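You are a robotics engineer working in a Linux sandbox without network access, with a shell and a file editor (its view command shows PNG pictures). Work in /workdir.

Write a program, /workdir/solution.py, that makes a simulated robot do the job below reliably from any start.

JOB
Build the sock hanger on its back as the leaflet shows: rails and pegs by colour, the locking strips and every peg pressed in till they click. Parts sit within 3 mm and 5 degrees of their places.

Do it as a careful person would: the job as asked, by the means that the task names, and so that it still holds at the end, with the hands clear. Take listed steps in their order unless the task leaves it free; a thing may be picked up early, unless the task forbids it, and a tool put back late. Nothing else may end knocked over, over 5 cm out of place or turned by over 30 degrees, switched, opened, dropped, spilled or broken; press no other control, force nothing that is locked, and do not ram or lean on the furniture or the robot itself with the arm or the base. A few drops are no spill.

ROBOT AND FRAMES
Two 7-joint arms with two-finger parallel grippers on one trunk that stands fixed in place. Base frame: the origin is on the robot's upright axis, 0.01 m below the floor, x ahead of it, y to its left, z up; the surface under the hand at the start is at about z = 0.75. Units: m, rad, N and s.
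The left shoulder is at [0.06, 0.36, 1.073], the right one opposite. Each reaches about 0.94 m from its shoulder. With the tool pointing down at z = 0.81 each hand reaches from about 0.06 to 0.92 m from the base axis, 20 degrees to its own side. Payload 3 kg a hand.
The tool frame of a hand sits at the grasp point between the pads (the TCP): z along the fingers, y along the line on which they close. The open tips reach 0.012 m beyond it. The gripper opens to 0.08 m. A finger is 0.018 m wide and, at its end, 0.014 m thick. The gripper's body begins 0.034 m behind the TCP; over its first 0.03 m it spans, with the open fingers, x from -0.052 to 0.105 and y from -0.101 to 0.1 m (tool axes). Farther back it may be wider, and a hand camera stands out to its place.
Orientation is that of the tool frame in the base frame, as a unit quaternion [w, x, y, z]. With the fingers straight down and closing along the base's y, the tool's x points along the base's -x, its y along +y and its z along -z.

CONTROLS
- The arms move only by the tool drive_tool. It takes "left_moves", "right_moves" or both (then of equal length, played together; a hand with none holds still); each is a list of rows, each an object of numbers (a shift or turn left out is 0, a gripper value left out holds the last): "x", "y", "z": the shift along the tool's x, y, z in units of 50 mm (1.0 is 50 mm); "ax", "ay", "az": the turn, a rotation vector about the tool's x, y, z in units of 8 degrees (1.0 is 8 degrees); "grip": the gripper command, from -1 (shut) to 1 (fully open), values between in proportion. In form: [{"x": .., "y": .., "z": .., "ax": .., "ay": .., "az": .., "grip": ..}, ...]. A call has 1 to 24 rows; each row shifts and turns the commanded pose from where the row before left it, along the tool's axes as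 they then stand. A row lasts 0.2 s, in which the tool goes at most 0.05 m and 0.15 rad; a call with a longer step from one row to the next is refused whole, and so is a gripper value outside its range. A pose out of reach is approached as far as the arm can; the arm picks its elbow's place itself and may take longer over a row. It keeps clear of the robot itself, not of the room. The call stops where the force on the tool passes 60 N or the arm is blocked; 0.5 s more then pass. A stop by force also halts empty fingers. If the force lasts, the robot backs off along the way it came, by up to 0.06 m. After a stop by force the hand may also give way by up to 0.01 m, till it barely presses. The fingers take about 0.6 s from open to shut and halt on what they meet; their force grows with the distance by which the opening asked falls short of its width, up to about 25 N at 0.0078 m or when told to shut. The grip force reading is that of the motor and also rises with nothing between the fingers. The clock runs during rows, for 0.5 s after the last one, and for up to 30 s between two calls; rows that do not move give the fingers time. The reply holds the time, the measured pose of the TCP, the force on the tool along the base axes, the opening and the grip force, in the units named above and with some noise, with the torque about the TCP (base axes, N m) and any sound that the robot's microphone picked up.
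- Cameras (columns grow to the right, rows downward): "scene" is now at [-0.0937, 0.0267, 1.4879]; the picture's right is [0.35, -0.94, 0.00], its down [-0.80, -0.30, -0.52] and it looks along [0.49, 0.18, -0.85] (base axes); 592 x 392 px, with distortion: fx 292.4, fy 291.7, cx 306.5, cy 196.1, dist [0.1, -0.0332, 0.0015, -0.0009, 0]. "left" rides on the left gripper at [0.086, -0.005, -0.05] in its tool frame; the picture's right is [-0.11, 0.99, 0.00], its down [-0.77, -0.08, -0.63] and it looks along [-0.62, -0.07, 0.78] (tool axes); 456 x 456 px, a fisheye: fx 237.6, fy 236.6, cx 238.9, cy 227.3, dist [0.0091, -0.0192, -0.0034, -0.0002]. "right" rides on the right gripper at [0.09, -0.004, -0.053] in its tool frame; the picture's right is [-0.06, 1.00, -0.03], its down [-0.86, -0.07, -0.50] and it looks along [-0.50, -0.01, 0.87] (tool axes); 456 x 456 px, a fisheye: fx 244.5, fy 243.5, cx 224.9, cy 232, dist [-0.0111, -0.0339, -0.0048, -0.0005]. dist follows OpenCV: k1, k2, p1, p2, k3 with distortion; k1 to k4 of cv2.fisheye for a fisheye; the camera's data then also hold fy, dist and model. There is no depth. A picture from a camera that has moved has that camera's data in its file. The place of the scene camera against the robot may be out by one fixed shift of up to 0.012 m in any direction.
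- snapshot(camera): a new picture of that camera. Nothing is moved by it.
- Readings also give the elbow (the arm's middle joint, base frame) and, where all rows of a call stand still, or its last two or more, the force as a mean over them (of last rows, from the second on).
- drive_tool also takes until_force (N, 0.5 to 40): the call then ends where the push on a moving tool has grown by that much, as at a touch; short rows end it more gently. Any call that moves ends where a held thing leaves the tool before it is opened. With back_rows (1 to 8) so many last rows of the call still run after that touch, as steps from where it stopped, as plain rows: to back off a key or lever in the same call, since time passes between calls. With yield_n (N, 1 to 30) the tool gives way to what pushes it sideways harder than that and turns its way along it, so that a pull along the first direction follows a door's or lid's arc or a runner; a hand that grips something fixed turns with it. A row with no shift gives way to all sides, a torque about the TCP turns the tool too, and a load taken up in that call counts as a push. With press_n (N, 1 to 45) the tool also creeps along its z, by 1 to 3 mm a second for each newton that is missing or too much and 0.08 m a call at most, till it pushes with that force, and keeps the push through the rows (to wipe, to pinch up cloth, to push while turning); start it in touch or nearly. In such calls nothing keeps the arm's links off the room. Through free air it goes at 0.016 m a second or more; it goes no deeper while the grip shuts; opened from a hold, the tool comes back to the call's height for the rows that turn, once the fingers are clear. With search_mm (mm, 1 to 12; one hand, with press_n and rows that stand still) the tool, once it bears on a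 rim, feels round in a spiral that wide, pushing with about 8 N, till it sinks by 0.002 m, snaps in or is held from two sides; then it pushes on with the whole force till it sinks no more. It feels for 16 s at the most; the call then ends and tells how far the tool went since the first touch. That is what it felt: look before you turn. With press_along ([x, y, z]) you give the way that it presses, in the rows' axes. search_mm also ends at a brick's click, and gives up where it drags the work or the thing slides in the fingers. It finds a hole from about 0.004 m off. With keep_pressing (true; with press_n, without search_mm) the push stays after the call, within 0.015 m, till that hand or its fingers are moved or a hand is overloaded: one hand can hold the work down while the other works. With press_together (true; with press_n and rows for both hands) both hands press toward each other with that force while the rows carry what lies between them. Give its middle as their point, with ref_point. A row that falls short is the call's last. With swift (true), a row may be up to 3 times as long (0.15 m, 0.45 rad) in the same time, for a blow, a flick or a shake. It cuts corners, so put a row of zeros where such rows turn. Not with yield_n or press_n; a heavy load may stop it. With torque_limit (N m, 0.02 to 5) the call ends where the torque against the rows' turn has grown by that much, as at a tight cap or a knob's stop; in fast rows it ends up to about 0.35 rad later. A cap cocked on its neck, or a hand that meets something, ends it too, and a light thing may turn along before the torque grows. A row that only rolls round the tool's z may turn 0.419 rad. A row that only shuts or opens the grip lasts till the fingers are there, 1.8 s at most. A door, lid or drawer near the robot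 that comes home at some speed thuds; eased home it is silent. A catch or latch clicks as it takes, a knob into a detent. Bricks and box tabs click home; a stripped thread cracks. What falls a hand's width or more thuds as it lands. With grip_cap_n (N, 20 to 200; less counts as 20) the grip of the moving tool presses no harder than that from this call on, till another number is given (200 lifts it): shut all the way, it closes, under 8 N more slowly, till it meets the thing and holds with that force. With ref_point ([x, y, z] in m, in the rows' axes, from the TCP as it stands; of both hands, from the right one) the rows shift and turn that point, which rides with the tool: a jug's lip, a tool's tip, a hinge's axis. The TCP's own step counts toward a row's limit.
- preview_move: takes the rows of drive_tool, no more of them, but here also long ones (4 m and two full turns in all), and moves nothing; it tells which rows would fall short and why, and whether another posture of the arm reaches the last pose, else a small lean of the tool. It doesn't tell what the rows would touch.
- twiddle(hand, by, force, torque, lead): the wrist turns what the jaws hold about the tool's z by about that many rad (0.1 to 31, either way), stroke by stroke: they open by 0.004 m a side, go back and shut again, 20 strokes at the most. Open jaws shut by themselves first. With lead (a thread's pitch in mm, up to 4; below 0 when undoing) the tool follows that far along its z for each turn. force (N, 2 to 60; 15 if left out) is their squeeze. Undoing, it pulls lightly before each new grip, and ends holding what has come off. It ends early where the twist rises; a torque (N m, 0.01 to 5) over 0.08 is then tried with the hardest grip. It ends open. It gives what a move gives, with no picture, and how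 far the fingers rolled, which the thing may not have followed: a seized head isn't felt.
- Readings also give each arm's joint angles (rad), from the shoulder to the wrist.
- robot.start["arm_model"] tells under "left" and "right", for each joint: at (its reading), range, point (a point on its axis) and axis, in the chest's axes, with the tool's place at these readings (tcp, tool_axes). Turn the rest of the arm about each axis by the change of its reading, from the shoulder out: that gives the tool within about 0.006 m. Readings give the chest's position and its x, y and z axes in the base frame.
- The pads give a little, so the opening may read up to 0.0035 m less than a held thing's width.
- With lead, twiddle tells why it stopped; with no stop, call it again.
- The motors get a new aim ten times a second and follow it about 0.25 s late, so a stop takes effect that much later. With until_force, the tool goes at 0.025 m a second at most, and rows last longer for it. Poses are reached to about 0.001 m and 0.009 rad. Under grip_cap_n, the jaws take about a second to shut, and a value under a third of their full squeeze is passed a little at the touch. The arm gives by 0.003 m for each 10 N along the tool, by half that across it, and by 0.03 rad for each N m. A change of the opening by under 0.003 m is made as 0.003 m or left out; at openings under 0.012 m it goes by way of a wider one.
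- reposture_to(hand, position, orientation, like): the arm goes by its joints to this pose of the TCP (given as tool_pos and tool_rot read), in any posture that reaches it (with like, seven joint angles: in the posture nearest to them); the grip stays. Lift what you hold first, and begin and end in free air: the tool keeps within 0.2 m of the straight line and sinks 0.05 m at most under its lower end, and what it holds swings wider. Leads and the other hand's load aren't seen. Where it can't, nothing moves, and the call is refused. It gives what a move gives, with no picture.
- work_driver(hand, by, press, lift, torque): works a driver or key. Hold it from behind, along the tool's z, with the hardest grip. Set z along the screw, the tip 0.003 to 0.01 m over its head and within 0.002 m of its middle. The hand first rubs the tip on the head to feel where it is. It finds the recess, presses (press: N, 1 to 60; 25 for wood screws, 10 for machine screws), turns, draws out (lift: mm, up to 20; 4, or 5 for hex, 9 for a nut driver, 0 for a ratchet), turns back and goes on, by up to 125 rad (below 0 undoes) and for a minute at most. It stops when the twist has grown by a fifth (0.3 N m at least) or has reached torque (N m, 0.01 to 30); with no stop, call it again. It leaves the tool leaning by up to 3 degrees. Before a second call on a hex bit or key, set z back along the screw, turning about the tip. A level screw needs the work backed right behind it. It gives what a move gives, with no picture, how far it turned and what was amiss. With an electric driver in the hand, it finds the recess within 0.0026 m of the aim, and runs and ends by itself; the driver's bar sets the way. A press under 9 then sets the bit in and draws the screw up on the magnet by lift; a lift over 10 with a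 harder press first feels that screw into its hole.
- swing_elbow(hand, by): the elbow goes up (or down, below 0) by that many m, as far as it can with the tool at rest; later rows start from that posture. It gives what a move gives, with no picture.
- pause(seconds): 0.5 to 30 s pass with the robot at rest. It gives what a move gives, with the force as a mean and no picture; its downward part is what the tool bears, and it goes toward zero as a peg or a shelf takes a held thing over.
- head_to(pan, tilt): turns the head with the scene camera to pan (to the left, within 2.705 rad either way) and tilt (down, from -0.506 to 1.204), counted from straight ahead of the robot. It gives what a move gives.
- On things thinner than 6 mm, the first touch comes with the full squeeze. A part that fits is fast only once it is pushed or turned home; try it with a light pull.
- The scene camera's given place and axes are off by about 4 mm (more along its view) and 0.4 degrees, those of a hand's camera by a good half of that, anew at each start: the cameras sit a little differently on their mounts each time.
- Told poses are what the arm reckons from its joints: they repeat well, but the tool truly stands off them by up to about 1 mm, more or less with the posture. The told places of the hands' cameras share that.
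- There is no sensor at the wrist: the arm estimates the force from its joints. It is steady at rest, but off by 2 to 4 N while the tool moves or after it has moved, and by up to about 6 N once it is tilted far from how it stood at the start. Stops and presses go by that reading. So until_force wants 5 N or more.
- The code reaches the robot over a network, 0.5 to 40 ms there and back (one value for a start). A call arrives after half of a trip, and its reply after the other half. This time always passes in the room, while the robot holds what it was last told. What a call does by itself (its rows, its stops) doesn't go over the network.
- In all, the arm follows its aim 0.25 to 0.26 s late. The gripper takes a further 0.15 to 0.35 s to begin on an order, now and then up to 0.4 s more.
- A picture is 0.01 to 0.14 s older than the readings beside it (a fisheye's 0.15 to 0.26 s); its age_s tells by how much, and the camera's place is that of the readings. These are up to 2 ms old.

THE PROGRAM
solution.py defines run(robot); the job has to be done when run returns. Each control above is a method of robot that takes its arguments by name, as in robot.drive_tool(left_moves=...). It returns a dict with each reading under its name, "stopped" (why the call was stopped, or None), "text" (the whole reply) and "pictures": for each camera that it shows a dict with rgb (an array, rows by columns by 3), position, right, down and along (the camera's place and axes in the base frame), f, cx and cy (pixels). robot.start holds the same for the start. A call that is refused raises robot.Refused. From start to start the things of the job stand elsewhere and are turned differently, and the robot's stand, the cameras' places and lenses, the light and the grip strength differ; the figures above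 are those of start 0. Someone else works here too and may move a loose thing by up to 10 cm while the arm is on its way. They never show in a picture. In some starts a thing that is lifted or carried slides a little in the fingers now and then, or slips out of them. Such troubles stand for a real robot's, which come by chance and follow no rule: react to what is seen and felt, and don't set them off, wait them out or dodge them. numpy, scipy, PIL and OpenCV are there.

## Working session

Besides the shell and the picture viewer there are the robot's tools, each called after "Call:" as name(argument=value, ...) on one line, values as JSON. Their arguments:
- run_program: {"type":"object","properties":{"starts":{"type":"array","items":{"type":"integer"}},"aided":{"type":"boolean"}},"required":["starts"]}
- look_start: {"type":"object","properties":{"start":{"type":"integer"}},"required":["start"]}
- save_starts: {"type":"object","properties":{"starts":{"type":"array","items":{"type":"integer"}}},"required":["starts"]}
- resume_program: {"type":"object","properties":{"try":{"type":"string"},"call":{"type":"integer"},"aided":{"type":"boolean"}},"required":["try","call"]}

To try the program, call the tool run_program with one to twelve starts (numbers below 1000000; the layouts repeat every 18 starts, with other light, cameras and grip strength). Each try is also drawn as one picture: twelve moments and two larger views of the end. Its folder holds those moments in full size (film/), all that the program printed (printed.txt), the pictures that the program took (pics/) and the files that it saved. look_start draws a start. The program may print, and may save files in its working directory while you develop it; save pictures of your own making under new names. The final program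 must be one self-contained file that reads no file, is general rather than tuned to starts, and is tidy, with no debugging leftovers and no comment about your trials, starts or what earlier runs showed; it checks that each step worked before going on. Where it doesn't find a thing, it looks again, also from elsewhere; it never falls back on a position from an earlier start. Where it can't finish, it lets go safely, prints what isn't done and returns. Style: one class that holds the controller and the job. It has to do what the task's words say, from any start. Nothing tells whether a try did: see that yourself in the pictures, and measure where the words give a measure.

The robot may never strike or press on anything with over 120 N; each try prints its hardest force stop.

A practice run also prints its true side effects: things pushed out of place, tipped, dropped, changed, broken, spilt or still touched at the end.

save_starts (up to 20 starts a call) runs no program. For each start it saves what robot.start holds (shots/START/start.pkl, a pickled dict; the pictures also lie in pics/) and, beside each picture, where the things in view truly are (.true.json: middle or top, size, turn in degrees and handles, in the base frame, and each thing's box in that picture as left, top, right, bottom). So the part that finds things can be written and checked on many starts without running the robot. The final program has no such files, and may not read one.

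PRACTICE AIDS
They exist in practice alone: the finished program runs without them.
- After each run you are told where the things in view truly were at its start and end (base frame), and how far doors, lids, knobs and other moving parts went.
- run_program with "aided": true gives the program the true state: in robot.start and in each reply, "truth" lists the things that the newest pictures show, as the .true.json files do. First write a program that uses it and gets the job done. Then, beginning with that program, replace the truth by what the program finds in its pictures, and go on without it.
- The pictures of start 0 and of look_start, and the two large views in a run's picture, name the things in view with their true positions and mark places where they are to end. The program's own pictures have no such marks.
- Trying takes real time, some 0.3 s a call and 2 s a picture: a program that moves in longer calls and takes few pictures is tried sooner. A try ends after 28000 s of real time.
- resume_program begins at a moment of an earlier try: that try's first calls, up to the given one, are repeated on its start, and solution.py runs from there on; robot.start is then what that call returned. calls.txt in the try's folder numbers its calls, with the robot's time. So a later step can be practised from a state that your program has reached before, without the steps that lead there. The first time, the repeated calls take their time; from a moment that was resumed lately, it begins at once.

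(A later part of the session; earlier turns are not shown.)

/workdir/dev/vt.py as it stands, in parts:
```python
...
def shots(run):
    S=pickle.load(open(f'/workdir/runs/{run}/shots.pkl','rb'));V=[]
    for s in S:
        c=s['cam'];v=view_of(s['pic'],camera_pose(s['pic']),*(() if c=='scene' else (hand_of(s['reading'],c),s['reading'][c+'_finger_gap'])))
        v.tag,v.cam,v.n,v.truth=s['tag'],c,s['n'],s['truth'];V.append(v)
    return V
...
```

```bash
cd /workdir && sed -n 285,642p src/d_job.py
```

```text
        votes = [np.mean(np.concatenate([[0], *(sample(mask(view, colour), project(view, points))
                                                [in_sight(view, points, solids)] for view in views)]))
                 for colour in COLOURS]
        return COLOURS[np.argmax(votes)] if max(votes) > 0.3 else None

    def find_seats(self, views):
        """Lists the leaflet's steps. The marks on the frame's spine tell which rail goes where."""
        marks = [self.colour_at(carry(self.frame.pose, box_tops([box(4 * MM, 8 * MM, 0, 6 * MM, y=y)]) * self.scale),
                                views) for y in SLOT_Y]
        if set(marks) != set(COLOURS):
            raise Stuck("the colour marks on the frame can't be read")
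        self.steps = [
            [self.seat_in(self.frame, "rail", colour, 0, y, SLOT_FLOOR) for colour, y in zip(marks, SLOT_Y)],
            [self.seat_in(self.frame, "strip", "orange", x, 0, FRAME_TOP, np.pi / 2) for x in (BEAM_X, -BEAM_X)],
            *([self.seat_in(rail, "peg", rail.colour, x, 0, RAIL[2] - STEM) for x in HOLE_X] for rail in self.rails)]

    def standing_fit(self, colour, seat, views, solids, posture=UPRIGHT, yaws=range(0, 180, 30)):
        """The best fit of a peg that stands in the seat."""
        peg, (leans, loose, radii) = thing_of("peg", colour), posture
        guesses = [seat.holder.pose @ seat.place @ turn(z=yaw * DEG) @ turn(x * DEG, y * DEG)
                   for yaw, (x, y) in product(yaws, leans)]
        best = max((fit([peg], guess, views, self.scale, loose, solids, radii) for guess in guesses),
                   key=lambda result: result.share - tilt(result.pose))
        return Record(**vars(best), shape=peg.shape, seat=seat)

    def pegs_in_block(self, views):
        solids = [(self.block.pose @ stand.place, SHAPES["peg"].boxes * self.scale) for stand in self.stands]
        for i, stand in enumerate(self.stands):
            around = solids[:i] + solids[i + 1:] + self.solids()
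            colour = self.colour_at(carry(solids[i][0], [(0, 0, z * MM) for z in range(42, 63, 4)]), views, around)
            if colour:
                peg = thing_of("peg", colour, i + 1)
                self.note_seat(peg, stand, self.standing_fit(colour, stand, views, around).pose)
                yield peg

    def find_pegs(self, views):
        self.stands = [self.seat_in(self.block, "peg", None, x, y, BLOCK[2] - STEM) for x, y in BLOCK_HOLES]
        for turned in (0, 20, -20):
            self.search(self.block, views)
            views = self.look_round(self.block.pose, 0.17, turned)
            pegs = list(self.pegs_in_block(views)) if self.measure(self.block, views) else []
            if sorted(peg.colour for peg in pegs) == sorted(COLOURS * len(HOLE_X)):
                self.things += pegs
                return
        raise Stuck("the pegs can't be made out")

    def survey(self):
        for hand in HANDS:
            self.use(hand)
        self.park()
        self.find_frame()
        overview = self.look("scene")
        self.find_pegs([overview, *self.calibrate()])
        self.tin.pose = next(iter(self.guesses(self.tin, [overview])), None)
        self.use("left")
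        views = [self.look("scene"), *self.calibrate()]
        self.find_seats(views[1:])
        views += [self.look_at(shift(0.03, aside) @ self.frame.pose, 0.19) for aside in (0.26, 0.48)]
        for thing in (self.leaflet, *self.rails, *self.strips):
            self.search(thing, views)

    # ------------------------------------------------------------ choosing a grip

    def strain(self, hand, pose, gap, points):
        """A cost that grows as a pose gets hard to reach or comes close to other things."""
        reach = min(reach_margin(hand, pose), reach_margin(hand, raised(pose, 45 * MM)))
        if reach < 3 * MM:
            return np.inf
        room = self.room(pose, gap, points)
        shortfall = 1 - np.array([reach / (25 * MM), room[:4].min() / (14 * MM), room[4:].min() / (4 * MM)])
        return np.maximum(shortfall, 0) ** 3 @ (3, 8, 5) + 0.1 * abs(wrap(heading(pose) - bearing(hand, pose)))

    def best_grip(self, part, seat=None, source=None, choices=GRIPS, ignoring=()):
        """The easiest way to take the part and, if a seat is given, to set it in there with the same hand."""
        choice, width = choices[part.kind], self.width(part)
        source = part.pose if source is None else source
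        target = seat.holder.pose @ seat.place if seat else source
        points, highest = self.obstacles(part, *ignoring), (part.shape.size[2] - 4 * MM) * self.scale
        here, there = (points[norm(points - pose[:3, 3], axis=1) < 0.24] for pose in (source, target))
        best = Record(cost=np.inf)
        for hand, tip, offset, pitch in sorted(product(HANDS, choice.tips, choice.offsets, choice.pitches),
                                               key=lambda option: abs(option[2]) / 30 + abs(option[3]) / 8):
            cost = abs(offset) / 30 + abs(pitch) / 8 + 0.3 * (hand != self.hand) + choice.tips[tip]
            if cost > best.cost:
                continue
            grip = shift(offset * MM, 0, (tip * self.scale + 12 + min(abs(pitch) / 8, 3)) * MM) @ turn(y=pitch * DEG)
            extra, end = min((self.strain(hand, target @ turn(z=end) @ grip, width + 8 * MM, there) if seat else 0, end)
                             for end in (0, np.pi))
            for yaw, roll, play in product(choice.yaws, choice.rolls, (18, 11, 6)):
                skew = abs(np.tan(yaw))
                total = cost + extra + abs(roll) / 4 + 3 * skew + 8 / play - 8 / 18
                gap = width + (play + 26 * skew) * MM
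                rise = (gap / 2 + 10 * MM) * abs(roll) * DEG
                if total < best.cost and tip * MM * self.scale + rise < highest:
                    grasp = turn(z=yaw) @ raised(grip, rise) @ turn(x=roll * DEG)
                    total += self.strain(hand, source @ grasp, gap, here)
                    if total < best.cost:
                        best = Record(cost=total, seat=seat, hand=hand, grasp=grasp, gap=gap, turned=turn(z=end - yaw))
        return best

    def direct_plan(self, part, seats, source=None):
        return cheapest(self.best_grip(part, seat, source) for seat in seats)

    def plan_for(self, part, seats):
        """The next move of a part. A peg may have to be stood where the other hand can take it over."""
        plans = [self.direct_plan(part, seats)]
        if part.kind == "peg" and plans[0].cost > AWKWARD:
            for stand in self.free_holes():
                plans.append(self.best_grip(part, stand))
                if plans[-1].cost < plans[0].cost:
                    plans[-1].cost += (self.direct_plan(part, seats, stand.holder.pose @ stand.place).cost
                                       + 2 + 3 * (stand.colour not in (None, part.colour)))
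        return cheapest(plans)

    def onward_plan(self, seats):
        """The easiest of the seats for the part as it is held now."""
        points, gap = self.obstacles(self.load), self.width(self.load) + 8 * MM
        return cheapest(
            Record(cost=self.strain(self.hand, seat.holder.pose @ seat.place @ turned @ inv(self.hold), gap, points),
                   seat=seat, turned=turned) for seat, turned in product(seats, (np.eye(4), HALF_TURN)))

    # ------------------------------------------------------------ handling a part

    def width(self, part):
        return part.shape.size[1] * self.scale

    def holding(self):
        return self.read("finger_gap") > 2.5 * MM and self.read("grasp_force") > 8

    def dropped(self):
        return self.load is not None and not self.holding()

    def upright(self, peg):
        hole = peg.seat.holder.pose @ peg.seat.place
        return level(*hole[:3, 3], heading(peg.pose))

    def stance(self, peg, views, least):
        """The pose of a peg in its hole. It counts as upright unless it plainly leans by more than `least`."""
        yaw = heading(peg.pose) - heading(peg.seat.holder.pose @ peg.seat.place)
        seen = self.standing_fit(peg.colour, peg.seat, views, self.solids(peg), LEANING, [yaw / DEG])
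        return seen.pose if seen.share > 0.42 and tilt(seen.pose) > least else self.upright(peg)

    def take(self, part, plan):
        """Grips the part and lifts it. Tells whether it is in the hand."""
        if plan.cost > BLOCKED:
            raise Stuck(f"neither hand can get at the {part.name}")
        expected = part.pose
        self.use(plan.hand)
        self.travel(part.pose @ plan.grasp @ shift(z=LOOK_HEIGHT), plan.gap)
        views = [self.look()]
        if self.measure(part.base or part, views):
            if part.seat:
                part.pose = self.stance(part, views, 2 * ASLANT)
            if np.any(np.array(apart(part.pose, expected)) > (6 * MM, 5 * DEG)):
                return False
            grasp = part.pose @ plan.grasp
            self.drive(run_in(grasp @ shift(z=38 * MM)))
            if self.close_on(part, grasp, plan.gap):
                seat, self.load, part.base, part.seat = part.seat, part, None, None
                return self.draw_out(part, seat)
        elif part.base:
            self.search(part.base, [self.look_at(part.pose)])
            return False
        self.find_again(part)
        if part.seat and norm((part.pose - expected)[:2, 3]) < 6 * MM and abs(part.pose[:3, 0] @ expected[:3, 0]) > 0.9:
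            part.pose = part.pose @ turn(z=np.pi / 2)  # the peg is in its place, so it stands crosswise
        return False

    def draw_out(self, part, seat):
        """Lifts the held part. Tells whether it came free: a peg that takes the frame along is put back and righted."""
        seated = self.pose()
        self.lift(17 * MM)
        if not (seat and seat.holder in self.rails and self.holding()) or self.measure(self.frame, [self.look()]):
            return True
        self.touch(seated)
        self.note_seat(part, seat, part.pose)
        self.let_go(self.width(part) + 8 * MM)
        views = self.look_round(part.pose, 0.13, 0)
        if self.measure(self.frame, views, None, *ROUGHLY):
            self.straighten(part, self.stance(part, views, 0))
        return False

    def close_on(self, part, grasp, gap):
        """Goes in to the grasp and shuts the fingers. Backs out again unless they meet the part.

        The width that they meet settles on which face a fallen part lies, except on a peg's tapered flanks.
        """
        self.drive([grasp], until_force=12)
        if apart(self.pose(), grasp)[0] < 4 * MM:
            self.drive(gap=0.0, grip_cap_n=GRIP_FORCE)
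            faces = [part.shape] + [shape for shape in LYING[part.kind] if shape.righted and part.shape.righted]
            misfits = [abs(self.read("finger_gap") + PAD_GIVE - shape.size[1] * self.scale) for shape in faces]
            fitting, tapered = min(misfits) < 2 * MM, part.shape is LYING["peg"][1]
            if self.holding() and (fitting or tapered):
                part.shape = part.shape if tapered else faces[np.argmin(misfits)]
                self.hold = squared(inv(self.pose()) @ part.pose, part.shape.size[2] * self.scale)
                return True
        self.let_go(gap)
        return False

    def let_go(self, gap, back=50 * MM):
        self.load = None
        self.drive(gap=gap)
        self.drive([self.pose() @ shift(z=back)], stride=20 * MM, still=2)

    def seen_in_hand(self, part, view):
        """The held part's pose. A long slide between the pads counts only where it is plain to see.

        A peg is seen edge on, so only its place across the pads is taken from its edges.
        """
        def fitted(guess, play):
            return fit([part], guess, [view], self.scale, spread(play, 0.7, play, 0.4, play, 1), (), (10, 6, 3, 2, 2))

        if part.kind == "peg":
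            snug = fitted(part.pose, 0.1)
            return snug.pose if snug.share > 0.5 else part.pose
        snug, slid = fitted(part.pose, 0.7), fitted(part.pose, 5)
        if slid.support < 0.4:
            slid = max((fitted(self.pose() @ turn(y=pitch * DEG) @ self.hold @ shift(x * MM), 6)
                        for x, pitch in product(range(-96, 97, 12), (0, 8, -8, 16, -16))), key=merit)
        return slid.pose if merit(slid) > merit(snug) + 0.15 else snug.pose

    def home(self, plan):
        """The hand's pose with its load in the seat."""
        return plan.seat.holder.pose @ plan.seat.place @ plan.turned @ inv(self.hold)

    def line_up(self, part, plan, aside=0.0):
        """Brings the held part over its seat and measures both in one view, which it returns."""
        holder, base = plan.seat.holder, plan.seat.base
        for _ in range(2):
            self.travel(raised(self.home(plan), LOOK_HEIGHT) @ shift(y=aside))
            if not self.holding():
                return None
            view, expected = self.look(), base.pose
            part.pose = self.seen_in_hand(part, view)
            self.hold = inv(self.pose()) @ part.pose
            if not self.measure(base, [view]):
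                self.search(base, [self.look_at(base.pose, 0.2)])
            elif apart(base.pose, expected)[0] < 6 * MM:
                break
        if holder is not base:
            self.measure(holder, [view], loose=spread(0.5, 0.5, 0.02, 0.01, 0.01, 0.3), radii=(3, 2))
        return view

    def touch(self, home):
        """Lowers the hand till it meets something. Returns how high over home that is."""
        if not self.dropped():
            self.drive([raised(home, -SAG)], until_force=7)
        return self.pose()[2, 3] - home[2, 3]

    def push_in(self, home, snap=(0, 0)):
        """Pushes straight down, then takes the push off. Returns how high over home the hand stayed.

        The push is firm only where it is resisted between the two heights of `snap`. The arm
        gives way sideways under load, so every step also steers it back over the seat.
        """
        aim, limit = self.pose(), LIGHT_PUSH
        for _ in range(30):
            height, push = self.pose()[2, 3] - home[2, 3], self.read("wrist_force")[2]
            if snap[0] < height < snap[1] and push > 7:
                limit = FIRM_PUSH
            if self.clicked or push > limit or height < -SAG or self.dropped():
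                break
            goal = raised(home, height - 2.5 * MM)
            aim = goal @ inv(self.pose()) @ aim
            if self.drive([goal], still=1):
                aim = self.pose()
        self.drive([self.pose() @ inv(aim) @ self.pose()], stride=6 * MM)
        return height

    def press(self, home, snap=(0, 0)):
        self.travel(raised(home, STEM + SAG), None if self.load else 0.0)
        self.touch(home)
        return self.push_in(home, snap)

    def lift(self, by):
        self.drive([raised(self.pose(), by)], stride=6 * MM)

    def seat_peg(self, peg, plan, firm, misses):
        """Puts the peg's stem into the hole. Tells whether it went in.

        Where the tip shows out of place or has missed the hole, it is first set down beside the
        hole. That tells how far the peg has slid in the fingers; the rest is a swing.
        """
        view, rim = self.line_up(peg, plan, 25 * MM), STEM * self.scale
        if self.holding() and (misses or abs(peg_swing(view, peg.colour, self.hold, self.scale)) > 7 * DEG):
            self.hold = self.hold @ shift(z=rim - self.press(self.home(plan) @ shift(y=6 * MM * self.scale)))
            swing = peg_swing(view, peg.colour, self.hold, self.scale)
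            if abs(swing) > (6 if misses else 10) * DEG:
                self.hold = turn(y=swing) @ self.hold
            self.lift(STEM)
        if tilt(self.hold) > ASKEW or not self.holding():
            return False
        home, snap = self.home(plan) @ NUDGES[misses], (-SAG if firm else 1.5 * MM, rim - 0.9 * MM)
        height = self.press(home, snap)
        for x in (0.9 * MM, -0.9 * MM):
            if DOWN < height < snap[1] and not self.clicked:  # jammed in the mouth of the hole
                self.drive([raised(home, height + 2 * MM) @ shift(x)])
                height = self.push_in(home @ shift(x), snap)
        if abs(height) < DOWN:
            self.hold = inv(raised(home, height)) @ self.home(plan) @ self.hold
        return abs(height) < DOWN

    def seat_bar(self, bar, plan):
        """Lays a rail or a strip into its seat, wiggling it if it catches. Tells whether it went in."""
        self.line_up(bar, plan)
        home = self.home(plan)
        if self.holding():
            self.travel(raised(home, ENTRY[bar.kind] + SAG))
        for size in (2.5, 3.5, None):
            low = self.touch(home) < 4 * MM
            if not self.holding():
                break
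            if low and (self.clicked or tilt(self.seen_in_hand(bar, self.look())) < 1.5 * DEG):
                return self.push_in(home) < DOWN
            if size:
                self.drive([bar.pose @ level(x * MM, y * MM, 0, 0.6 * yaw * DEG) @ inv(self.hold)
                            for x, y, yaw in size * WIGGLE], stride=3 * MM,
                           press_n=10, press_along=(-(home @ TOOL_TO_HAND)[2, :3]).tolist())
        return False

    def leave(self, part, plan):
        """Lets go of the part in its seat and draws the hand back."""
        self.note_seat(part, plan.seat, plan.seat.holder.pose @ plan.seat.place @ plan.turned)
        self.let_go(self.width(part) + 8 * MM)

    def press_home(self, strip):
        """Presses on the strip with the shut fingertips. Tells whether it clicked."""
        points = self.obstacles(strip)
        for x in (0, STUD_Y, -STUD_Y):
            tops = [strip.pose @ level(x * self.scale, 0, STRIP[2] * self.scale + 12 * MM, yaw * DEG)
                    for yaw in range(0, 360, 45)]
            plan = cheapest(Record(cost=self.strain(hand, top, 0.0, points) + (hand != self.hand), hand=hand, top=top)
                            for hand, top in product(HANDS, tops))
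            if not self.clicked and plan.cost < AWKWARD:
                self.use(plan.hand)
                self.press(plan.top, (-SAG, 5 * MM))
                self.lift(SAG)
        return self.clicked

    def straighten(self, peg, leaning):
        """Grips a peg as it leans in its hole and presses it upright, firmly if it has yet to click."""
        upright, peg.pose = self.upright(peg), leaning
        plan = self.best_grip(peg)
        if plan.cost < BLOCKED:
            self.use(plan.hand)
            self.travel(leaning @ plan.grasp @ shift(z=LOOK_HEIGHT), plan.gap)
            self.clicked = False
            if self.close_on(peg, leaning @ plan.grasp, plan.gap):
                self.push_in(upright @ plan.grasp, (0, 0) if peg.done else (-SAG, STEM))
                self.let_go(plan.gap)
            peg.done |= self.clicked
        peg.pose = upright

    def check_row(self, seats):
        """Looks at a finished row of pegs from the side, and straightens those that lean."""
        for turned in (0, 10, -10):
            views = self.look_round(seats[0].holder.pose, 0.13, turned)
```

```bash
cd /workdir && python3 dev/tr.py 032_start84 362 34 | cut -c1-230; grep -n "STOP" runs/032_start84/trace.txt | grep -v "until_force" | cut -c1-260
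```

```text
362 l 9 629.8 161.6 873.5 y 42.0 L0.0 10.3 F [-0.1 1.2 0.3] g80.1 0.1 
363 snapshot left #62 after fingers
364 l 14 632.8 153.0 873.5 y -10.2 L0.1 -0.1 F [0.4 -0.1 -0.2] g80.1 0.1 
365 snapshot left #63 after fingers
366 l 14 627.1 146.0 872.7 y -62.0 L-0.1 10.4 F [0.0 2.1 -0.1] g80.1 0.0 
367 snapshot left #64 after fingers
 fit white frame 10 v 3 at [660.6 47. 743.5] 18.7 d [0.65 -0.47 0.09 -0.04 -0.14 -0.06] sup 0.84 share 0.89 n 1888
 fit blue peg 1 v 3 at [571.8 137.1 756.8] 20.5 d [0.57 -0.04 0.05 -0.05 0.3 1.9] sup 0.32 share 0.45 n 301
 fit blue peg 1 v 3 at [571.6 136.8 757.] -8.2 d [0.29 -0.26 0.29 1.88 -5.71 -26.78] sup 0.13 share 0.24 n 303
 fit blue peg 1 v 3 at [571.7 137.1 756.8] 22.1 d [0.5 -0.06 -0.04 0.17 8.32 3.47] sup 0.26 share 0.44 n 301
 fit blue peg 1 v 3 at [571.3 136.4 756.8] 23.3 d [-0.15 -0.53 0.01 4.74 -4.66 5.41] sup 0.03 share 0.19 n 274
 fit blue peg 1 v 3 at [571.6 136.2 756.8] 15.3 d [0.08 -0.84 -0.04 4.48 1.17 -3.99] sup 0.04 share 0.18 n 291
 fit blue peg 1 v 3 at [571.7 137.1 756.8] 21.6 d [0.53 -0.02 -0.01 -11.04 0.6 2.94] sup 0.41 share 0.47 n 274
 fit blue peg 1 v 3 at [572.3 136.5 756.7] 13.2 d [0.84 -0.71 -0.25 7.03 0.29 -5.45] sup 0.11 share 0.19 n 294
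 stance 0.4 share 0.47 true [0]
 fit blue peg 1 v 3 at [623.5 155.1 756.5] 18.9 d [0.28 0.46 -0.25 0.54 0.83 0.23] sup 0.33 share 0.59 n 273
 fit blue peg 1 v 3 at [623.5 155.1 756.5] 18.9 d [0.29 0.47 -0.22 0.54 -7.14 0.28] sup 0.22 share 0.59 n 273
 fit blue peg 1 v 3 at [623.5 155.1 756.6] 19.1 d [0.24 0.5 -0.23 0.6 8.82 0.43] sup 0.42 share 0.59 n 275
 fit blue peg 1 v 3 at [623.4 155.1 756.5] 18.9 d [0.29 0.48 -0.19 0.53 -15.11 0.32] sup 0.16 share 0.59 n 273
 fit blue peg 1 v 3 at [623.4 154.1 756.7] 19.3 d [-0.15 -0.39 0.01 5.5 -2.02 -0.17] sup 0.00 share 0.13 n 297
 fit blue peg 1 v 3 at [623.5 154.3 756.3] 21.7 d [0.02 -0.41 -0.37 -5.46 1.51 2.9] sup 0.11 share 0.19 n 295
 fit blue peg 1 v 3 at [623.7 155.1 756.7] 18.8 d [0.41 0.42 0. 11.51 0.68 0.21] sup 0.35 share 0.66 n 221
 stance 0.8 share 0.66 true [0]
 fit blue peg 1 v 3 at [675.9 172.5 756.7] 18.9 d [0.45 0.24 -0.01 0.42 0.59 0.27] sup 0.64 share 0.80 n 238
 fit blue peg 1 v 3 at [675.9 172.5 756.7] 18.8 d [0.42 0.24 0.04 0.41 -7.37 0.28] sup 0.61 share 0.81 n 238
 fit blue peg 1 v 3 at [675.9 172.5 756.7] 18.9 d [0.48 0.23 -0.07 0.44 8.56 0.27] sup 0.65 share 0.81 n 236
 fit blue peg 1 v 3 at [675.8 172.5 756.7] 18.9 d [0.38 0.25 0.09 0.4 -15.34 0.32] sup 0.55 share 0.81 n 238
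 fit blue peg 1 v 3 at [676. 173. 755.9] 20.5 d [0.44 0.61 -0.97 0.98 15.15 1.79] sup 0.37 share 0.52 n 280
 fit blue peg 1 v 3 at [675.7 172. 755.5] 37.9 d [0.11 -0.48 -1.19 -7.49 5.22 18.91] sup 0.18 share 0.33 n 248
 fit blue peg 1 v 3 at [675.9 172.5 756.7] 18.8 d [0.47 0.22 0.03 11.4 0.56 0.31] sup 0.52 share 0.80 n 238
 stance 0.7 share 0.81 true [0]
== yellow peg 3
-- take yellow peg 3 right 1.99 [0. 0. 55.4 0. 0. 0.] gap 30.7 to yellow rail 0.0 0
368 l 24 252.4 775.8 1042.9 y 65.0 L0.1 -0.1 F [-0.2 1.3 0.7] g80.1 0.0 J [-0.8 -0.3 -0.4 2.4 -0.1 1.0 0.1] 
369 r 23 658.7 -228.7 856.3 y -22.6 L0.1 -0.3 F [1.0 0.7 1.2] g31.9 0.0 
370 snapshot right #65 take yellow peg 3
 fit wood block 10 v 1 at [711.3 -261.1 743.5] -8.3 d [0.26 0.84 0.15 -0.08 0.06 -0.03] sup 0.96 share 0.98 n 121
 fit yellow peg 1 v 1 at [657.2 -226.7 751.] -23.6 d [-0.24 -0.26 -0.14 -0.12 -0.18 -1.1] sup 0.56 share 0.91 n 100
 fit yellow peg 1 v 1 at [657.2 -226.7 750.9] -23.7 d [-0.22 -0.27 -0.22 -0.04 -8.12 -1.14] sup 0.62 share 0.91 n 100
 fit yellow peg 1 v 1 at [657.3 -226.7 751.] -23.6 d [-0.24 -0.26 -0.06 -0.2 7.75 -1.06] sup 0.61 share 0.91 n 100
 fit yellow peg 1 v 1 at [657.2 -226.7 750.9] -23.7 d [-0.19 -0.26 -0.29 0.04 -16.06 -1.15] sup 0.78 share 0.91 n 100
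 fit yellow peg 1 v 1 at [657.3 -226.7 751.1] -23.5 d [-0.22 -0.25 0.02 -0.26 15.69 -0.97] sup 0.76 share 0.92 n 100
 fit yellow peg 1 v 1 at [657.3 -226.7 751.] -23.6 d [-0.24 -0.25 -0.09 -11.1 -0.28 -1.] sup 0.55 share 0.91 n 100
 fit yellow peg 1 v 1 at [657.2 -226.7 751.] -23.7 d [-0.24 -0.25 -0.19 10.86 -0.07 -1.16] sup 0.57 share 0.91 n 100
 stance 0.3 share 0.92 true [0]
371 r 2 658.4 -226.9 844.7 y -22.7 L-0.0 0.2 F [1.5 0.5 0.3] g31.9 0.1 
372 r 1 uf12 657.4 -226.3 806.4 y -22.7 L-0.1 0.1 F [0.6 -1.0 2.5] g31.9 0.1 
373 r 1 {'grip_cap_n': 36} 657.4 -226.3 806.4 y -22.7 L-0.1 0.1 F [0.5 -1.1 2.4] g12.8 30.4 
374 r 3 657.1 -226.3 823.2 y -22.7 L-0.1 0.1 F [0.8 -0.2 -0.3] g12.8 30.4  | [-0.5 0.3 -0.6] t0/0.1
375 r 17 642.8 33.5 864.7 y 9.6 L-0.2 0.2 F [0.8 -0.8 1.1] g12.8 31.0 {'right hand out of reach approached as far as the arm can': 'row 12 (row 12: joint 1 at its end (1 is at the shoulder); short by 
376 snapshot right #66 line yellow peg 3
 fit yellow peg 1 v 1 at [642.9 33.4 809.4] 9.9 d [-0.01 0.11 -0.03 -0.29 -0.01 0.24] sup 0.33 share 0.72 n 90
 fit white frame 10 v 1 at [659.6 46.7 743.] 18.7 d [-1.01 0.01 -0.4 0.03 -0.04 0.06] sup 0.81 share 0.88 n 725
 fit yellow rail 1 v 1 at [646.6 82.3 752.4] 18.6 d [-0.13 -0.23 -0. 0. 0. 0.06] sup 0.83 share 0.80 n 122
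 hold changed [-0.01 0.11 -0.03 -0.29 -0.01 0.24]
 swing 1.0
377 r 8 642.8 39.7 865.8 y 10.6 L0.4 -1.2 F [1.1 -1.6 1.3] g12.8 31.4 {'right hand out of reach approached as far as the arm can': 'row 2 (row 2: joint 1 at its end (1 is at the shoulder); short by 0.
378 r 3 uf7 643.1 42.5 855.4 y 11.6 L0.2 -2.2 F [0.1 -1.0 0.7] g12.8 30.7 {'right hand out of reach approached as far as the arm can': 'row 1 (row 1: joint 1 at its end (1 is at the shoulder); short b
379 r 3 643.8 44.6 855.5 y 12.1 L0.2 -2.7 F [-0.4 -0.9 0.9] g12.8 30.8 {'right hand out of reach approached as far as the arm can': 'row 1 (row 1: joint 1 at its end (1 is at the shoulder); short by 0
380 r 3 640.4 50.7 854.6 y 13.6 L0.5 -4.8 F [-0.2 0.0 0.4] g12.8 30.0 {'right hand out of reach approached as far as the arm can': 'row 1 (row 1: joint 1 2 at its end (1 is at the shoulder); short by 
381 r 2 640.8 55.5 854.7 y 14.4 L1.1 -5.6 F [1.0 0.2 0.6] g12.8 30.4 {'right hand out of reach approached as far as the arm can': 'row 1 (row 1: joint 1 at its end (1 is at the shoulder); short by 0.0
382 r 2 640.5 55.6 854.2 y 14.4 L1.0 -5.6 F [1.6 0.0 1.3] g12.8 31.4 {'right hand out of reach approached as far as the arm can': 'row 1 (row 1: joint 1 at its end (1 is at the shoulder); short by 0.0
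383 r 2 640.1 56.3 854.2 y 14.4 L0.8 -6.1 F [1.9 -1.1 1.8] g12.8 30.9 {'right hand out of reach approached as far as the arm can': 'row 1 (row 1: joint 1 at its end (1 is at the shoulder); short by 0.
384 r 2 641.3 56.4 854.2 y 14.8 L0.9 -6.1 F [1.6 -1.6 1.8] g12.8 30.6 {'right hand out of reach approached as far as the arm can': 'row 1 (row 1: joint 1 at its end (1 is at the shoulder); short by 0.
385 r 2 641.2 57.5 854.4 y 14.8 L0.9 -6.6 F [1.5 -1.3 0.2] g12.8 30.9 {'right hand out of reach approached as far as the arm can': 'row 1 (row 1: joint 1 at its end (1 is at the shoulder); short by 0.
386 r 2 641.1 57.5 854.2 y 14.8 L0.9 -6.6 F [1.6 -1.2 0.2] g12.8 30.6 {'right hand out of reach approached as far as the arm can': 'row 1 (row 1: joint 1 at its end (1 is at the shoulder); short by 0.
387 r 2 641.5 58.8 852.8 y 15.0 L0.8 -7.0 F [1.1 -0.9 1.0] g12.8 30.8 {'right hand out of reach approached as far as the arm can': 'row 1 (row 1: joint 1 at its end (1 is at the shoulder); short by 0.
388 r 2 641.5 58.7 852.8 y 15.4 L0.9 -7.1 F [1.4 -0.6 1.6] g12.8 30.3 {'right hand out of reach approached as far as the arm can': 'row 1 (row 1: joint 1 at its end (1 is at the shoulder); short by 0.
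389 r 2 641.5 58.7 852.9 y 15.4 L0.9 -7.1 F [1.4 -0.6 1.6] g12.8 31.3 {'right hand out of reach approached as far as the arm can': 'row 1 (row 1: joint 1 at its end (1 is at the shoulder); short by 0.
390 r 2 641.4 59.5 853.0 y 15.4 L0.8 -7.6 F [1.6 -1.4 1.2] g12.8 30.4 {'right hand out of reach approached as far as the arm can': 'row 1 (row 1: joint 1 at its end (1 is at the shoulder); short by 0.
391 r 2 642.4 60.0 853.3 y 15.4 L0.8 -7.6 F [1.2 -1.1 1.0] g12.8 30.4 {'right hand out of reach approached as far as the arm can': 'row 1 (row 1: joint 1 at its end (1 is at the shoulder); short by 0.
392 r 2 642.5 59.9 853.4 y 15.4 L0.8 -7.6 F [1.2 -1.2 1.0] g12.8 30.5 {'right hand out of reach approached as far as the arm can': 'row 1 (row 1: joint 1 at its end (1 is at the shoulder); short by 0.
393 r 2 642.1 60.6 853.0 y 15.4 L0.8 -7.6 F [0.8 -0.6 1.2] g12.8 30.5 {'right hand out of reach approached as far as the arm can': 'row 1 (row 1: joint 1 at its end (1 is at the shoulder); short by 0.
394 r 2 642.0 60.4 852.9 y 15.9 L0.7 -8.1 F [1.2 -0.2 0.8] g12.8 31.1 {'right hand out of reach approached as far as the arm can': 'row 1 (row 1: joint 1 at its end (1 is at the shoulder); short by 0.
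395 r 2 642.2 60.9 852.6 y 15.9 L0.7 -8.1 F [1.1 0.4 0.3] g12.8 30.3 {'right hand out of reach approached as far as the arm can': 'row 1 (row 1: joint 1 at its end (1 is at the shoulder); short by 0.0
400:175 drive r 2  t 312.7 [0.6301, 0.1562, 0.7978] yaw 18.0 lean 0.1 6.5 F [1.8, -1.2, 4.3] gap 0.0128 30.0 STOP stopped in row 2 (right hand): the force on the tool passed its limit at 97 N (the readings are from after the stop) {'stops so far': '1, the hard
591:259 drive r 2  t 411.1 [0.6131, 0.1517, 0.7977] yaw 18.9 lean -0.5 -5.3 F [0.3, -1.4, 4.2] gap 0.0128 30.8 STOP stopped in row 2 (right hand): the force on the tool passed its limit at 89 N (the readings are from after the stop) {'stops so far': '2, the ha
```

```bash
cd /workdir && cat dev/wrap.py dev/x_log.py src/c_reach.py; python3 -c "
import pickle
s=pickle.load(open('shots/0/start.pkl','rb'))
m=s['arm_model']['right']
print(m.keys() if hasattr(m,'keys') else m)
print([j['range'] for j in m['joints']] if 'joints' in m else m)
"
```

```text
# ================================================================ development only
import pickle as _pickle, traceback as _traceback


class Tap:
    """Logs every call."""
    def __init__(self, robot):
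        self._robot, self.start, self.Refused = robot, robot.start, robot.Refused
        self.n, self.last, self.shots, self.tag = 0, robot.start, [], ''
        self.file = open('trace.txt', 'w')

    def note(self, *a):
        print(*a, file=self.file, flush=True)

    def __getattr__(self, name):
        def call(**kw):
            self.n += 1
            try:
                r = getattr(self._robot, name)(**kw)
            except self.Refused as e:
                self.note(self.n, name, 'REFUSED', e)
                raise
            if name == 'snapshot':
                self.shots.append(dict(n=self.n, tag=self.tag, cam=kw['camera'], pic=r['pictures'][kw['camera']], truth=r.get('truth'),
                                       reading={k: v for k, v in self.last.items() if k != 'pictures'}))
                self.note(self.n, 'snapshot', kw['camera'], '#%d' % (len(self.shots) - 1), self.tag)
            elif 'time' in r:
                self.last = r
                h = kw.get('hand') or ('right' if 'right_moves' in kw else 'left')
                known = set(self.start) | {'truth'}
                extra = {k: v for k, v in r.items() if k not in known and 'joints allow' not in k and 'mean force' not in k and 'stopped in' not in k}
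                q = r[h + '_tool_rot']
                p = np.eye(4); p[:3, :3] = Rotation.from_quat(np.roll(q, -1)).as_matrix(); p = p @ TOOL_TO_HAND
                lean = untwist(turn(z=-heading(p)) @ p)[3:5] / DEG
                self.note(self.n, name[:5], h[0], len(kw.get(h + '_moves', ())), {k: v for k, v in kw.items() if 'moves' not in k and name != 'reposture_to'} or '', 't', r['time'],
                          r[h + '_tool_pos'], 'yaw %.1f lean %.1f %.1f' % (heading(p) / DEG, *lean), 'F', r[h + '_wrist_force'], 'gap', r[h + '_finger_gap'], r[h + '_grasp_force'], *(['J', np.round(r[h + '_joint angles'], 1).tolist()] if r[h + '_tool_pos'][2] > 0.93 and self.n > 50 else []),
                          ('STOP ' + r['stopped'].replace('the force on the tool changed by as much as was asked', 'FORCE').split('; the commanded')[0][:230]) if r['stopped'] else '', extra or '')
            return r
        return call


def _six(p):
    return np.array2string(untwist(p) / spread(1, 1, 1, 1, 1, 1), precision=2, suppress_small=True, max_line_width=200)


_fit = fit


def fit(things, guess, views, *a, **k):
    r = _fit(things, guess, views, *a, **k)
    TAP.note('      fit', things[0].colour, things[0].kind, len(things), 'v', len(views), 'at', np.round(r.pose[:3, 3] * 1000, 1), '%.1f' % (heading(r.pose) / DEG), 'd', _six(inv(guess) @ r.pose),
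             'sup %.2f share %.2f n %d' % (r.support, r.share, r.count))
    return r


def run(robot):
    global TAP
    TAP = Tap(robot)
    job = Dev(TAP)
    try:
        job.build()
    except Exception:
        TAP.note(_traceback.format_exc()); print(_traceback.format_exc()[-150:])
    finally:
        _pickle.dump(TAP.shots, open('shots.pkl', 'wb'))
        _pickle.dump({k: v for k, v in vars(job).items() if k not in ('robot', 'views')}, open('state.pkl', 'wb'))



class Dev(HangerBuilder):
    def build(self):
        self.log, self.ref, self.seen = [], None, {}
        TAP.log = self.log
        try:
            super().build()
        finally:
            try:
                T = self.robot.snapshot(camera='scene').get('truth') or []
                self.log.append(' tilts ' + ''.join('%d,' % t['tilt'] for t in T if t['tilt'] > 1))
            except Exception as e:
                print(e)
            print('s%.3f G%d' % (self.scale, getattr(self, 'gmax', 0)), ''.join(self.log))
    def drive(self, *a, **k):
        r = super().drive(*a, **k)
        self.gmax = max(getattr(self, 'gmax', 0), self.read('grasp_force'))
        T = self.reading.get('truth') or []
        if self.load and self.load.kind != 'strip' and not self.load.shape.righted:
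            C = [t for t in T if t['name'].startswith(self.load.colour) and t['name'].endswith(self.load.kind)]
            mid = self.load.pose @ shift(z=self.load.shape.size[2] / 2 * self.scale)
            if C:
                t = min(C, key=lambda t: norm(np.array(t['centre']) - mid[:3, 3]))
                e = carry(inv(mid), t['centre']) * 1000
                if norm(e) < 35:
                    TAP.note('        true-believed', np.round(e, 1), 'tilt', t['tilt'], '/ %.1f' % (tilt(self.load.pose) / DEG))
                    p = carry(inv(self.pose()), t['centre']) * 1000
                    if self.ref is None:
                        self.ref = p
                        if t['tilt'] > 2 or abs(e[2]) > 2.8: self.log.append('{kick@%d z%.0f t%d}' % (TAP.n, e[2], t['tilt']))
                    elif norm(p - self.ref) > 2.6:
                        self.log.append('{slid@%d %.0f %.0f t%d}' % (TAP.n, *(p - self.ref)[::2], t['tilt'])); self.ref = p
        if r and 'left the tool' in r: self.log.append('<OUT@%d>' % TAP.n)
        if 'press_n' in k: self.log.append('w')
        if not self.load: self.ref = None
        if self.reading.get('heard') and 'snap' not in str(self.reading['heard']): self.log.append('<%s@%d>' % (self.reading['heard'], TAP.n))
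        return r
    def install(self, part, seats):
        TAP.note('==', part.name); self.log.append(' ' + part.colour[0] + part.kind[0].upper())
        super().install(part, seats)
    def take(self, part, plan):
        TAP.note('-- take', part.name, plan.hand, '%.2f' % plan.cost, _six(plan.grasp), 'gap %.1f' % (plan.gap * 1000), 'to', plan.seat and plan.seat.name); TAP.tag = 'take ' + part.name
        r = super().take(part, plan)
        self.log.append((plan.hand[0] if r else '?') + ('[c%d]' % plan.cost if plan.cost > 9 else ''))
        return r
    def line_up(self, part, plan, *a):
        TAP.tag = 'line ' + part.name
        h0 = self.hold
        r = super().line_up(part, plan, *a)
        TAP.note('   hold changed', _six(inv(h0) @ self.hold))
        d = untwist(inv(h0) @ self.hold) / spread(1, 1, 1, 1, 1, 1)
        if max(abs(d[::2])) > 1.4: self.log.append('(h %.0f %.0f p%.0f)' % tuple(d[::2]))
        return r
    def push_in(self, home, snap=(0, 0)):
        part = self.load or Record(name='fingers', kind='none')
        e = carry(inv(home), self.pose()[:3, 3]) * 1000
        r = super().push_in(home, snap); TAP.tag = 'after ' + part.name
        TAP.note('   pushed', part.name, '%.1f' % (r * 1000), self.clicked, 'first touch', np.round(e, 1))
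        if part.kind == 'peg' and snap == (0, 0): self.log.append('f%.1f' % (STEM * self.scale * 1000 - r * 1000))
        else: self.log.append('!' if self.clicked else '.' if abs(r) < .0027 else '^%.1f@%d' % (r * 1000, TAP.n))
        return r
    def search(self, thing, views):
        TAP.note('-- search', thing.name)
        if len(self.log): self.log.append('(search %s@%d)' % (thing.name, TAP.n))
        return super().search(thing, views)
    def find_again(self, part, *a):
        TAP.note('-- LOST', part.name); self.log.append('(LOST@%d)' % TAP.n); TAP.tag = 'lost ' + part.name
        super().find_again(part, *a)
        face = 'seat' if part.seat else [s is part.shape for s in LYING[part.kind]].index(True)
        TAP.note('   found', face, _six(part.pose)); self.log.append('(face %s t%.0f z%.0f)' % (face, tilt(part.pose) / DEG, (part.pose[2, 3] - self.table) * 1000))
    def hand_over(self, part):
        TAP.note('-- hand over', part.name)
        r = super().hand_over(part); self.log.append('H' if r else '(hand over failed@%d)' % TAP.n)
        return r
    def make_room(self, part):
        TAP.note('-- make room', part.name); self.log.append('[room@%d' % TAP.n)
        r = super().make_room(part); self.log.append(']')
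        return r
    def standing_fit(self, colour, seat, views, solids, posture=UPRIGHT, yaws=range(0, 180, 30)):
        r = super().standing_fit(colour, seat, views, solids, posture, yaws)
        if len(yaws) == 1:
            T = [t['tilt'] for t in TAP.shots[-1]['truth'] or [] if 'peg' in t['name'] and norm(np.array(t['centre'])[:2] - r.pose[:2, 3]) < 0.02]
            TAP.note('   stance %.1f share %.2f true' % (tilt(r.pose) / DEG, r.share), T)
            if tilt(r.pose) > 2.5 * DEG or r.share < 0.45 or sum(T) > 2: self.log.append('/%.1f:%s%s' % (tilt(r.pose) / DEG, '%d' % T[0] if T else '', ' sh%.2f' % r.share if r.share < .5 else ''))
        return r
    def check_row(self, seats):
        TAP.note('-- check row'); TAP.tag = 'row'; self.log.append(' |')
        super().check_row(seats)
    def draw_out(self, *a):
        TAP.tag = 'out'; n = TAP.n; r = super().draw_out(*a)
        if not r: self.log.append('(WEDGED@%d)' % n)
        return r
    def set_down(self, part):
        TAP.note('-- set down', part.name); self.log.append('(down@%d)' % TAP.n)
        return super().set_down(part)
    def press_home(self, part):
        TAP.note('-- press home', part.name); self.log.append('P')
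        return super().press_home(part)


_peg_swing = peg_swing
def peg_swing(*a):
    r = _peg_swing(*a); TAP.note('   swing %.1f' % (r / DEG))
    if abs(r) > 2 * DEG: TAP.log.append('s%.0f' % (r / DEG))
    return r


# ---------------------------------------------------------------- the arms

HANDS = ("left", "right")
SIDE = {"left": 1, "right": -1}
ROW_KEYS, ROW_UNITS = ("x", "y", "z", "ax", "ay", "az"), spread(50, 50, 50, 8, 8, 8)
FULLY_OPEN = 80 * MM
SHORTEST_SPAN, LONGEST_SPAN = 0.2126, 0.7194


def shoulder(hand):
    return np.array([0.06, 0.36 * SIDE[hand], 1.073])


def bearing(hand, pose):
    x, y, _ = pose[:3, 3] - shoulder(hand)
    return np.arctan2(y, x)


def wrist_span(hand, pose):
    """The distance from the shoulder to the wrist with the hand at this pose."""
    x, y, z = carry(inv(pose), shoulder(hand))
    return np.hypot(np.hypot(x, y) - 0.088, z - 0.207)


def wrist_roll(hand, pose):
    """About how far the last joint stands from the middle of its range."""
    return wrap(heading(pose) - bearing(hand, pose) + SIDE[hand] * 45 * DEG)


def reach_margin(hand, pose):
    span = wrist_span(hand, pose)
    return min(LONGEST_SPAN - span, span - SHORTEST_SPAN, 0.1 * (2.55 - abs(wrist_roll(hand, pose))))


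def within_reach(hand, pose, margin=3 * MM):
    """The pose, shifted toward or away from the shoulder as far as the arm needs."""
    outward = np.array([np.cos(bearing(hand, pose)), np.sin(bearing(hand, pose))])
    for _ in range(6):
        span = wrist_span(hand, pose)
        pose = shift(*outward * (np.clip(span, SHORTEST_SPAN + margin, LONGEST_SPAN - margin) - span)) @ pose
    return pose


def straight(start, end, stride):
    """The poses after start on the straight way to end, each within one row of the last."""
    six = untwist(inv(start) @ end)
    count = int(max(norm(six[:3]) / stride, norm(six[3:]) / 0.14)) + 1
    return [start @ twist(six * (i + 1) / count) for i in range(count)]


def sweep(hand, start, end):
    """Poses from start to end that turn the hand the way round that its wrist allows."""
    angle = (wrist_roll(hand, end) - wrist_roll(hand, start)) + (bearing(hand, end) - bearing(hand, start))
    first, last = (np.r_[pose[:3, 3], untwist(pose @ turn(z=-heading(pose)))[3:]] for pose in (start, end))
    count = int(max(norm((last - first)[:3]) / 0.04, (abs(angle) + norm((last - first)[3:])) / 0.135)) + 2
    return [twist(first + (last - first) * s) @ turn(z=heading(start) + angle * s)
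            for s in np.linspace(0, 1, count)]


def run_in(goal):
    """The last two poses of a way. The arm rounds off small steps, so the last one is kept large."""
    return [raised(goal, 5 * MM) @ turn(x=1.5 * DEG), goal]
dict_keys(['at', 'range', 'point', 'axis', 'slides', 'tcp', 'tool_axes'])
{'at': [0.29042, 0.18518, 0.10001, 1.99805, -0.02234, 0.95923, 0.40143], 'range': [[-2.86234, 2.86234], [-1.72788, 1.72788], [-2.86234, 2.86234], [0.10472, 3.03687], [-2.86234, 2.86234], [-0.57596, 3.12414], [-3.64774, 2.07694]], 'point': [[0.06, -0.36, 0.0], [0.06, -0.36, 0.0], [0.1158, -0.3433, 0.3106], [0.1907, -0.3123, 0.2955], [0.5244, -0.1726, 0.1426], [0.5244, -0.1726, 0.1426], [0.6054, -0.1382, 0.0356]], 'axis': [[0.0, 0.0, 1.0], [-0.2863, 0.9581, 0.0], [0.1765, 0.0527, 0.9829], [-0.379, 0.9252, 0.0184], [0.7537, 0.3201, -0.574], [-0.3909, 0.9204, 0.0001], [0.0001, 0.0001, -1.0]], 'slides': [False, False, False, False, False, False, False], 'tcp': [0.6054, -0.1382, -0.0644], 'tool_axes': [[-1.0, -0.0001, -0.0001], [-0.0001, 1.0, 0.0001], [0.0001, 0.0001, -1.0]]}
```

```bash
cd /workdir && for d in runs/0[12]*_start* runs/03*_start*; do [ -f $d/trace.txt ] && n=$(grep -c "out of reach" $d/trace.txt) && [ $n -gt 0 ] && echo $d $n $(grep -o "joint [0-9 ]*at its end" $d/trace.txt | sort | uniq -c | tr '\n' ';'); done; grep -n " r .*J \[" runs/032_start84/trace.txt | sed 's/F \[.*J/J/' | cut -c1-150 | head -70
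```

```text
runs/024_start60 29
runs/026_start72 23 4 joint 1 at its end;
runs/026_start73 85 84 joint 1 at its end;
runs/026_start74 102 97 joint 1 at its end;
runs/031_start83 31
runs/032_start84 33 32 joint 1 at its end;
671:296 drive r 24  t 456.6 [0.2984, -0.6704, 1.0302] yaw -55.0 lean 0.7 -0.6 J [-0.1, -0.6, -0.8, 2.6, -0.4, 1.0, 0.4]  {'stops so far': '2, the hard
672:297 drive r 7  t 458.5 [0.2581, -0.7781, 1.0449] yaw -64.7 lean 0.1 -0.1 J [-0.1, -0.4, -0.9, 2.4, -0.4, 1.0, 0.3]  {'stops so far': '2, the harde
811:350 drive r 24  t 546.0 [0.3015, -0.6715, 1.0274] yaw -58.3 lean -0.8 0.9 J [0.2, -0.8, -1.1, 2.6, -0.8, 1.2, 0.7]  {'stops so far': '2, the harde
812:351 drive r 7  t 547.9 [0.2588, -0.7795, 1.0404] yaw -64.5 lean 0.1 0.1 J [0.3, -0.8, -1.2, 2.3, -0.8, 1.2, 0.6]  {'stops so far': '2, the hardest
947:410 drive r 24  t 632.8 [0.5146, -0.1691, 0.9591] yaw -29.8 lean -9.9 18.2 J [2.2, -1.4, -1.4, 2.0, -1.0, 1.8, 1.7]  {'stops so far': '2, the hard
948:411 drive r 24  t 638.1 [0.4508, -0.2863, 1.0134] yaw -54.4 lean -22.4 26.1 J [1.8, -1.1, -1.4, 2.2, -0.6, 1.7, 1.8]  {'stops so far': '2, the har
949:412 drive r 22  t 643.1 [0.3926, -0.3939, 1.0638] yaw -78.4 lean -36.3 28.0 J [1.3, -0.8, -1.3, 2.2, -0.2, 1.8, 1.7]  {'stops so far': '2, the har
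952:413 drive r 3  t 644.2 [0.3922, -0.3941, 1.0801] yaw -78.4 lean -36.2 27.9 J [1.3, -0.8, -1.3, 2.2, -0.2, 1.9, 1.7]  {'stops so far': '2, the hard
956:415 drive r 1 {'until_force': 7} t 646.5 [0.392, -0.3934, 1.0364] yaw -78.2 lean -36.3 27.9 J [1.3, -0.7, -1.4, 2.3, -0.2, 1.8, 1.7]  {'stops so f
958:416 drive r 1  t 647.9 [0.392, -0.3935, 1.0364] yaw -78.2 lean -36.3 27.9 J [1.3, -0.7, -1.4, 2.3, -0.2, 1.8, 1.7]  {'heard': 'thud', 'stops so fa
959:417 drive r 5  t 649.5 [0.425, -0.409, 1.0711] yaw -78.2 lean -36.3 27.9 J [1.4, -0.7, -1.4, 2.1, -0.2, 1.9, 1.7]  {'stops so far': '2, the hardes
960:418 drive r 24  t 655.5 [0.3627, -0.3678, 1.0872] yaw 48.8 lean 0.0 10.6 J [1.4, -1.4, -0.9, 2.6, -0.9, 2.0, 0.1]  {'stops so far': '2, the hardes
1217:467 drive r 24  t 826.7 [0.2708, -0.7418, 1.0433] yaw -63.8 lean 0.0 0.6 J [0.3, -0.9, -1.2, 2.4, -0.8, 1.3, 0.7]  {'stops so far': '2, the harde
1218:468 drive r 5  t 828.2 [0.2548, -0.7773, 1.0438] yaw -65.3 lean -0.1 0.1 J [0.3, -0.9, -1.2, 2.3, -0.8, 1.3, 0.6]  {'stops so far': '2, the harde
```

```bash
cd /workdir && grep "out of reach" runs/024_start60/trace.txt | head -3 | cut -c1-420; grep "out of reach" runs/031_start83/trace.txt | head -4 | cut -c1-420; ls runs | tr '\n' ' ' | cut -c1-3000; du -sh runs; df -h /workdir | tail -1
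cat > tmp/jj.py <<'E'
import sys,pickle,numpy as np
sys.path.insert(0,'/workdir')
class U(pickle.Unpickler):
    def find_class(self,m,n):
        try: return super().find_class(m,n)
        except Exception: return type(n,(),{})
for r in sys.argv[1:]:
    S=U(open(f'/workdir/runs/{r}/shots.pkl','rb')).load()
    print(r)
    for h in ('left','right'):
        out=[]
        for s in S:
            if s['cam']==h and s['tag'].startswith(('take','line')):
                J=s['reading'][h+'_joint angles']; e=np.array(s['reading'][h+'_elbow']); p=np.array(s['reading'][h+'_tool_pos'])
                sh=np.array([.06,.36 if h=='left' else -.36,1.073]); d=(p-sh)[:2]; d/=np.linalg.norm(d); v=e-sh
                side=d[0]*v[1]-d[1]*v[0]
                out.append('%d:%.1f,%.1f,%.1f|%d'%(s['n'],*J[:3],side*1000))
        print(' ',h,' '.join(out[::3]))
E
python3 tmp/jj.py 032_start84 032_start85
```

```text
353 drive r 24  t 596.1 [0.5858, -0.3219, 0.8616] yaw 161.5 lean -91.2 6.1 F [0.5, -1.8, 3.5] gap 0.0311 0.0  {'right hand out of reach, approached as far as the arm can': 'row 19 (row 19: joint 2, 7 at its end (1 is at the shoulder); short by 0.006 m and 0.052 rad)'}
356 drive r 4  t 597.6 [0.5857, -0.3207, 0.8529] yaw 161.5 lean -89.6 5.9 F [1.8, -0.7, 7.8] gap 0.0311 0.0  {'right hand out of reach, approached as far as the arm can': 'row 1 (row 1: joint 2, 7 at its end (1 is at the shoulder); short by 0.025 m and 0.017 rad)'}
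357 drive r 3 {'until_force': 12} t 598.4 [0.587, -0.3189, 0.8508] yaw 161.2 lean -88.4 5.9 F [0.3, -0.3, 15.2] gap 0.0311 0.1  {'right hand out of reach, approached as far as the arm can': 'row 1 (row 1: joint 2, 7 at its end (1 is at the shoulder); short by 0.032 m and 0.035 rad)'}
243 drive r 2 {'until_force': 7} t 455.2 [0.5986, 0.2108, 0.8056] yaw 14.3 lean 0.1 6.6 F [0.0, 0.4, 0.5] gap 0.0116 25.9  {'right hand out of reach, approached as far as the arm can': 'row 1 (row 1: the arm is stretched; short by 0.011 m and 0.0 rad)'}
244 drive r 2  t 455.9 [0.5986, 0.2109, 0.8052] yaw 14.3 lean 0.1 6.6 F [0.3, 0.0, 0.3] gap 0.0116 26.2  {'right hand out of reach, approached as far as the arm can': 'row 1 (row 1: the arm is stretched; short by 0.007 m and 0.0 rad)'}
245 drive r 2  t 456.6 [0.5984, 0.2106, 0.8038] yaw 14.3 lean 0.1 6.6 F [1.3, 0.2, 1.1] gap 0.0116 26.3  {'right hand out of reach, approached as far as the arm can': 'row 1 (row 1: the arm is stretched; short by 0.007 m and 0.0 rad)'}
246 drive r 2  t 457.3 [0.5985, 0.2108, 0.8043] yaw 14.3 lean 0.1 6.6 F [1.2, 0.2, 1.3] gap 0.0116 26.1  {'right hand out of reach, approached as far as the arm can': 'row 1 (row 1: the arm is stretched; short by 0.007 m and 0.0 rad)'}
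002_start0 003_start0 004_start18 005_start0 005_start14 006_start19 006_start20 006_start21 006_start22 006_start23 006_start24 006_start25 006_start26 006_start27 006_start28 006_start29 006_start30 007_start9 008_start9 009_start9 010_start9 011_start9 012_start9 013_start9 014_start9 015_start31 015_start33 015_start34 015_start35 018_start35 019_start35 020_start36 020_start38 020_start44 020_start48 020_start51 020_start52 021_start44 022_start36 022_start44 022_start48 022_start51 022_start52 023_start71 024_start55 024_start57 024_start58 024_start59 024_start60 024_start61 024_start62 024_start63 025_start58 025_start64 025_start65 025_start67 025_start68 025_start76 026_start72 026_start73 026_start74 026_start75 027_start72 027_start73 027_start74 027_start75 028_start77 028_start78 028_start79 028_start80 029_start77 029_start78 029_start79 029_start80 030_start81 030_start82 031_start81 031_start82 031_start83 032_start84 032_start85 
4.5G	runs
/dev/vda        252G  6.8G   75G   9% /
032_start84
  left 48:0.2,0.6,-0.1|-13 66:-0.0,0.7,-0.1|-10 85:0.3,0.6,-0.1|-20 103:0.2,1.1,0.2|23 122:-0.1,0.8,-0.1|-19 141:0.2,0.9,0.2|25 306:0.1,0.6,0.2|28
  right 155:0.2,0.4,-0.1|13 212:0.8,1.0,-0.0|3 244:0.8,1.1,0.0|-2 329:1.0,1.0,-0.4|45 432:0.9,0.8,-0.3|37
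032_start85
  left 52:0.3,0.3,-0.1|-17 70:0.4,0.3,0.2|29 90:0.0,0.6,-0.1|-16 108:0.1,0.8,0.2|37 127:-0.0,0.4,-0.3|-36 146:0.3,0.6,0.1|17 173:0.4,0.4,-0.2|-23 221:0.5,0.3,-0.0|-3 239:0.7,0.4,-0.4|-49
  right 257:0.7,1.1,0.3|-30 322:0.1,0.6,0.3|-43 378:0.7,0.9,0.3|-36 454:0.7,0.6,0.2|-33 482:0.7,0.8,0.2|-33 578:0.4,0.6,0.1|-19 610:0.6,0.8,0.1|-21 642:0.4,0.5,-0.0|2 689:0.5,0.7,0.1|-21 718:0.5,0.5,0.2|-24
```

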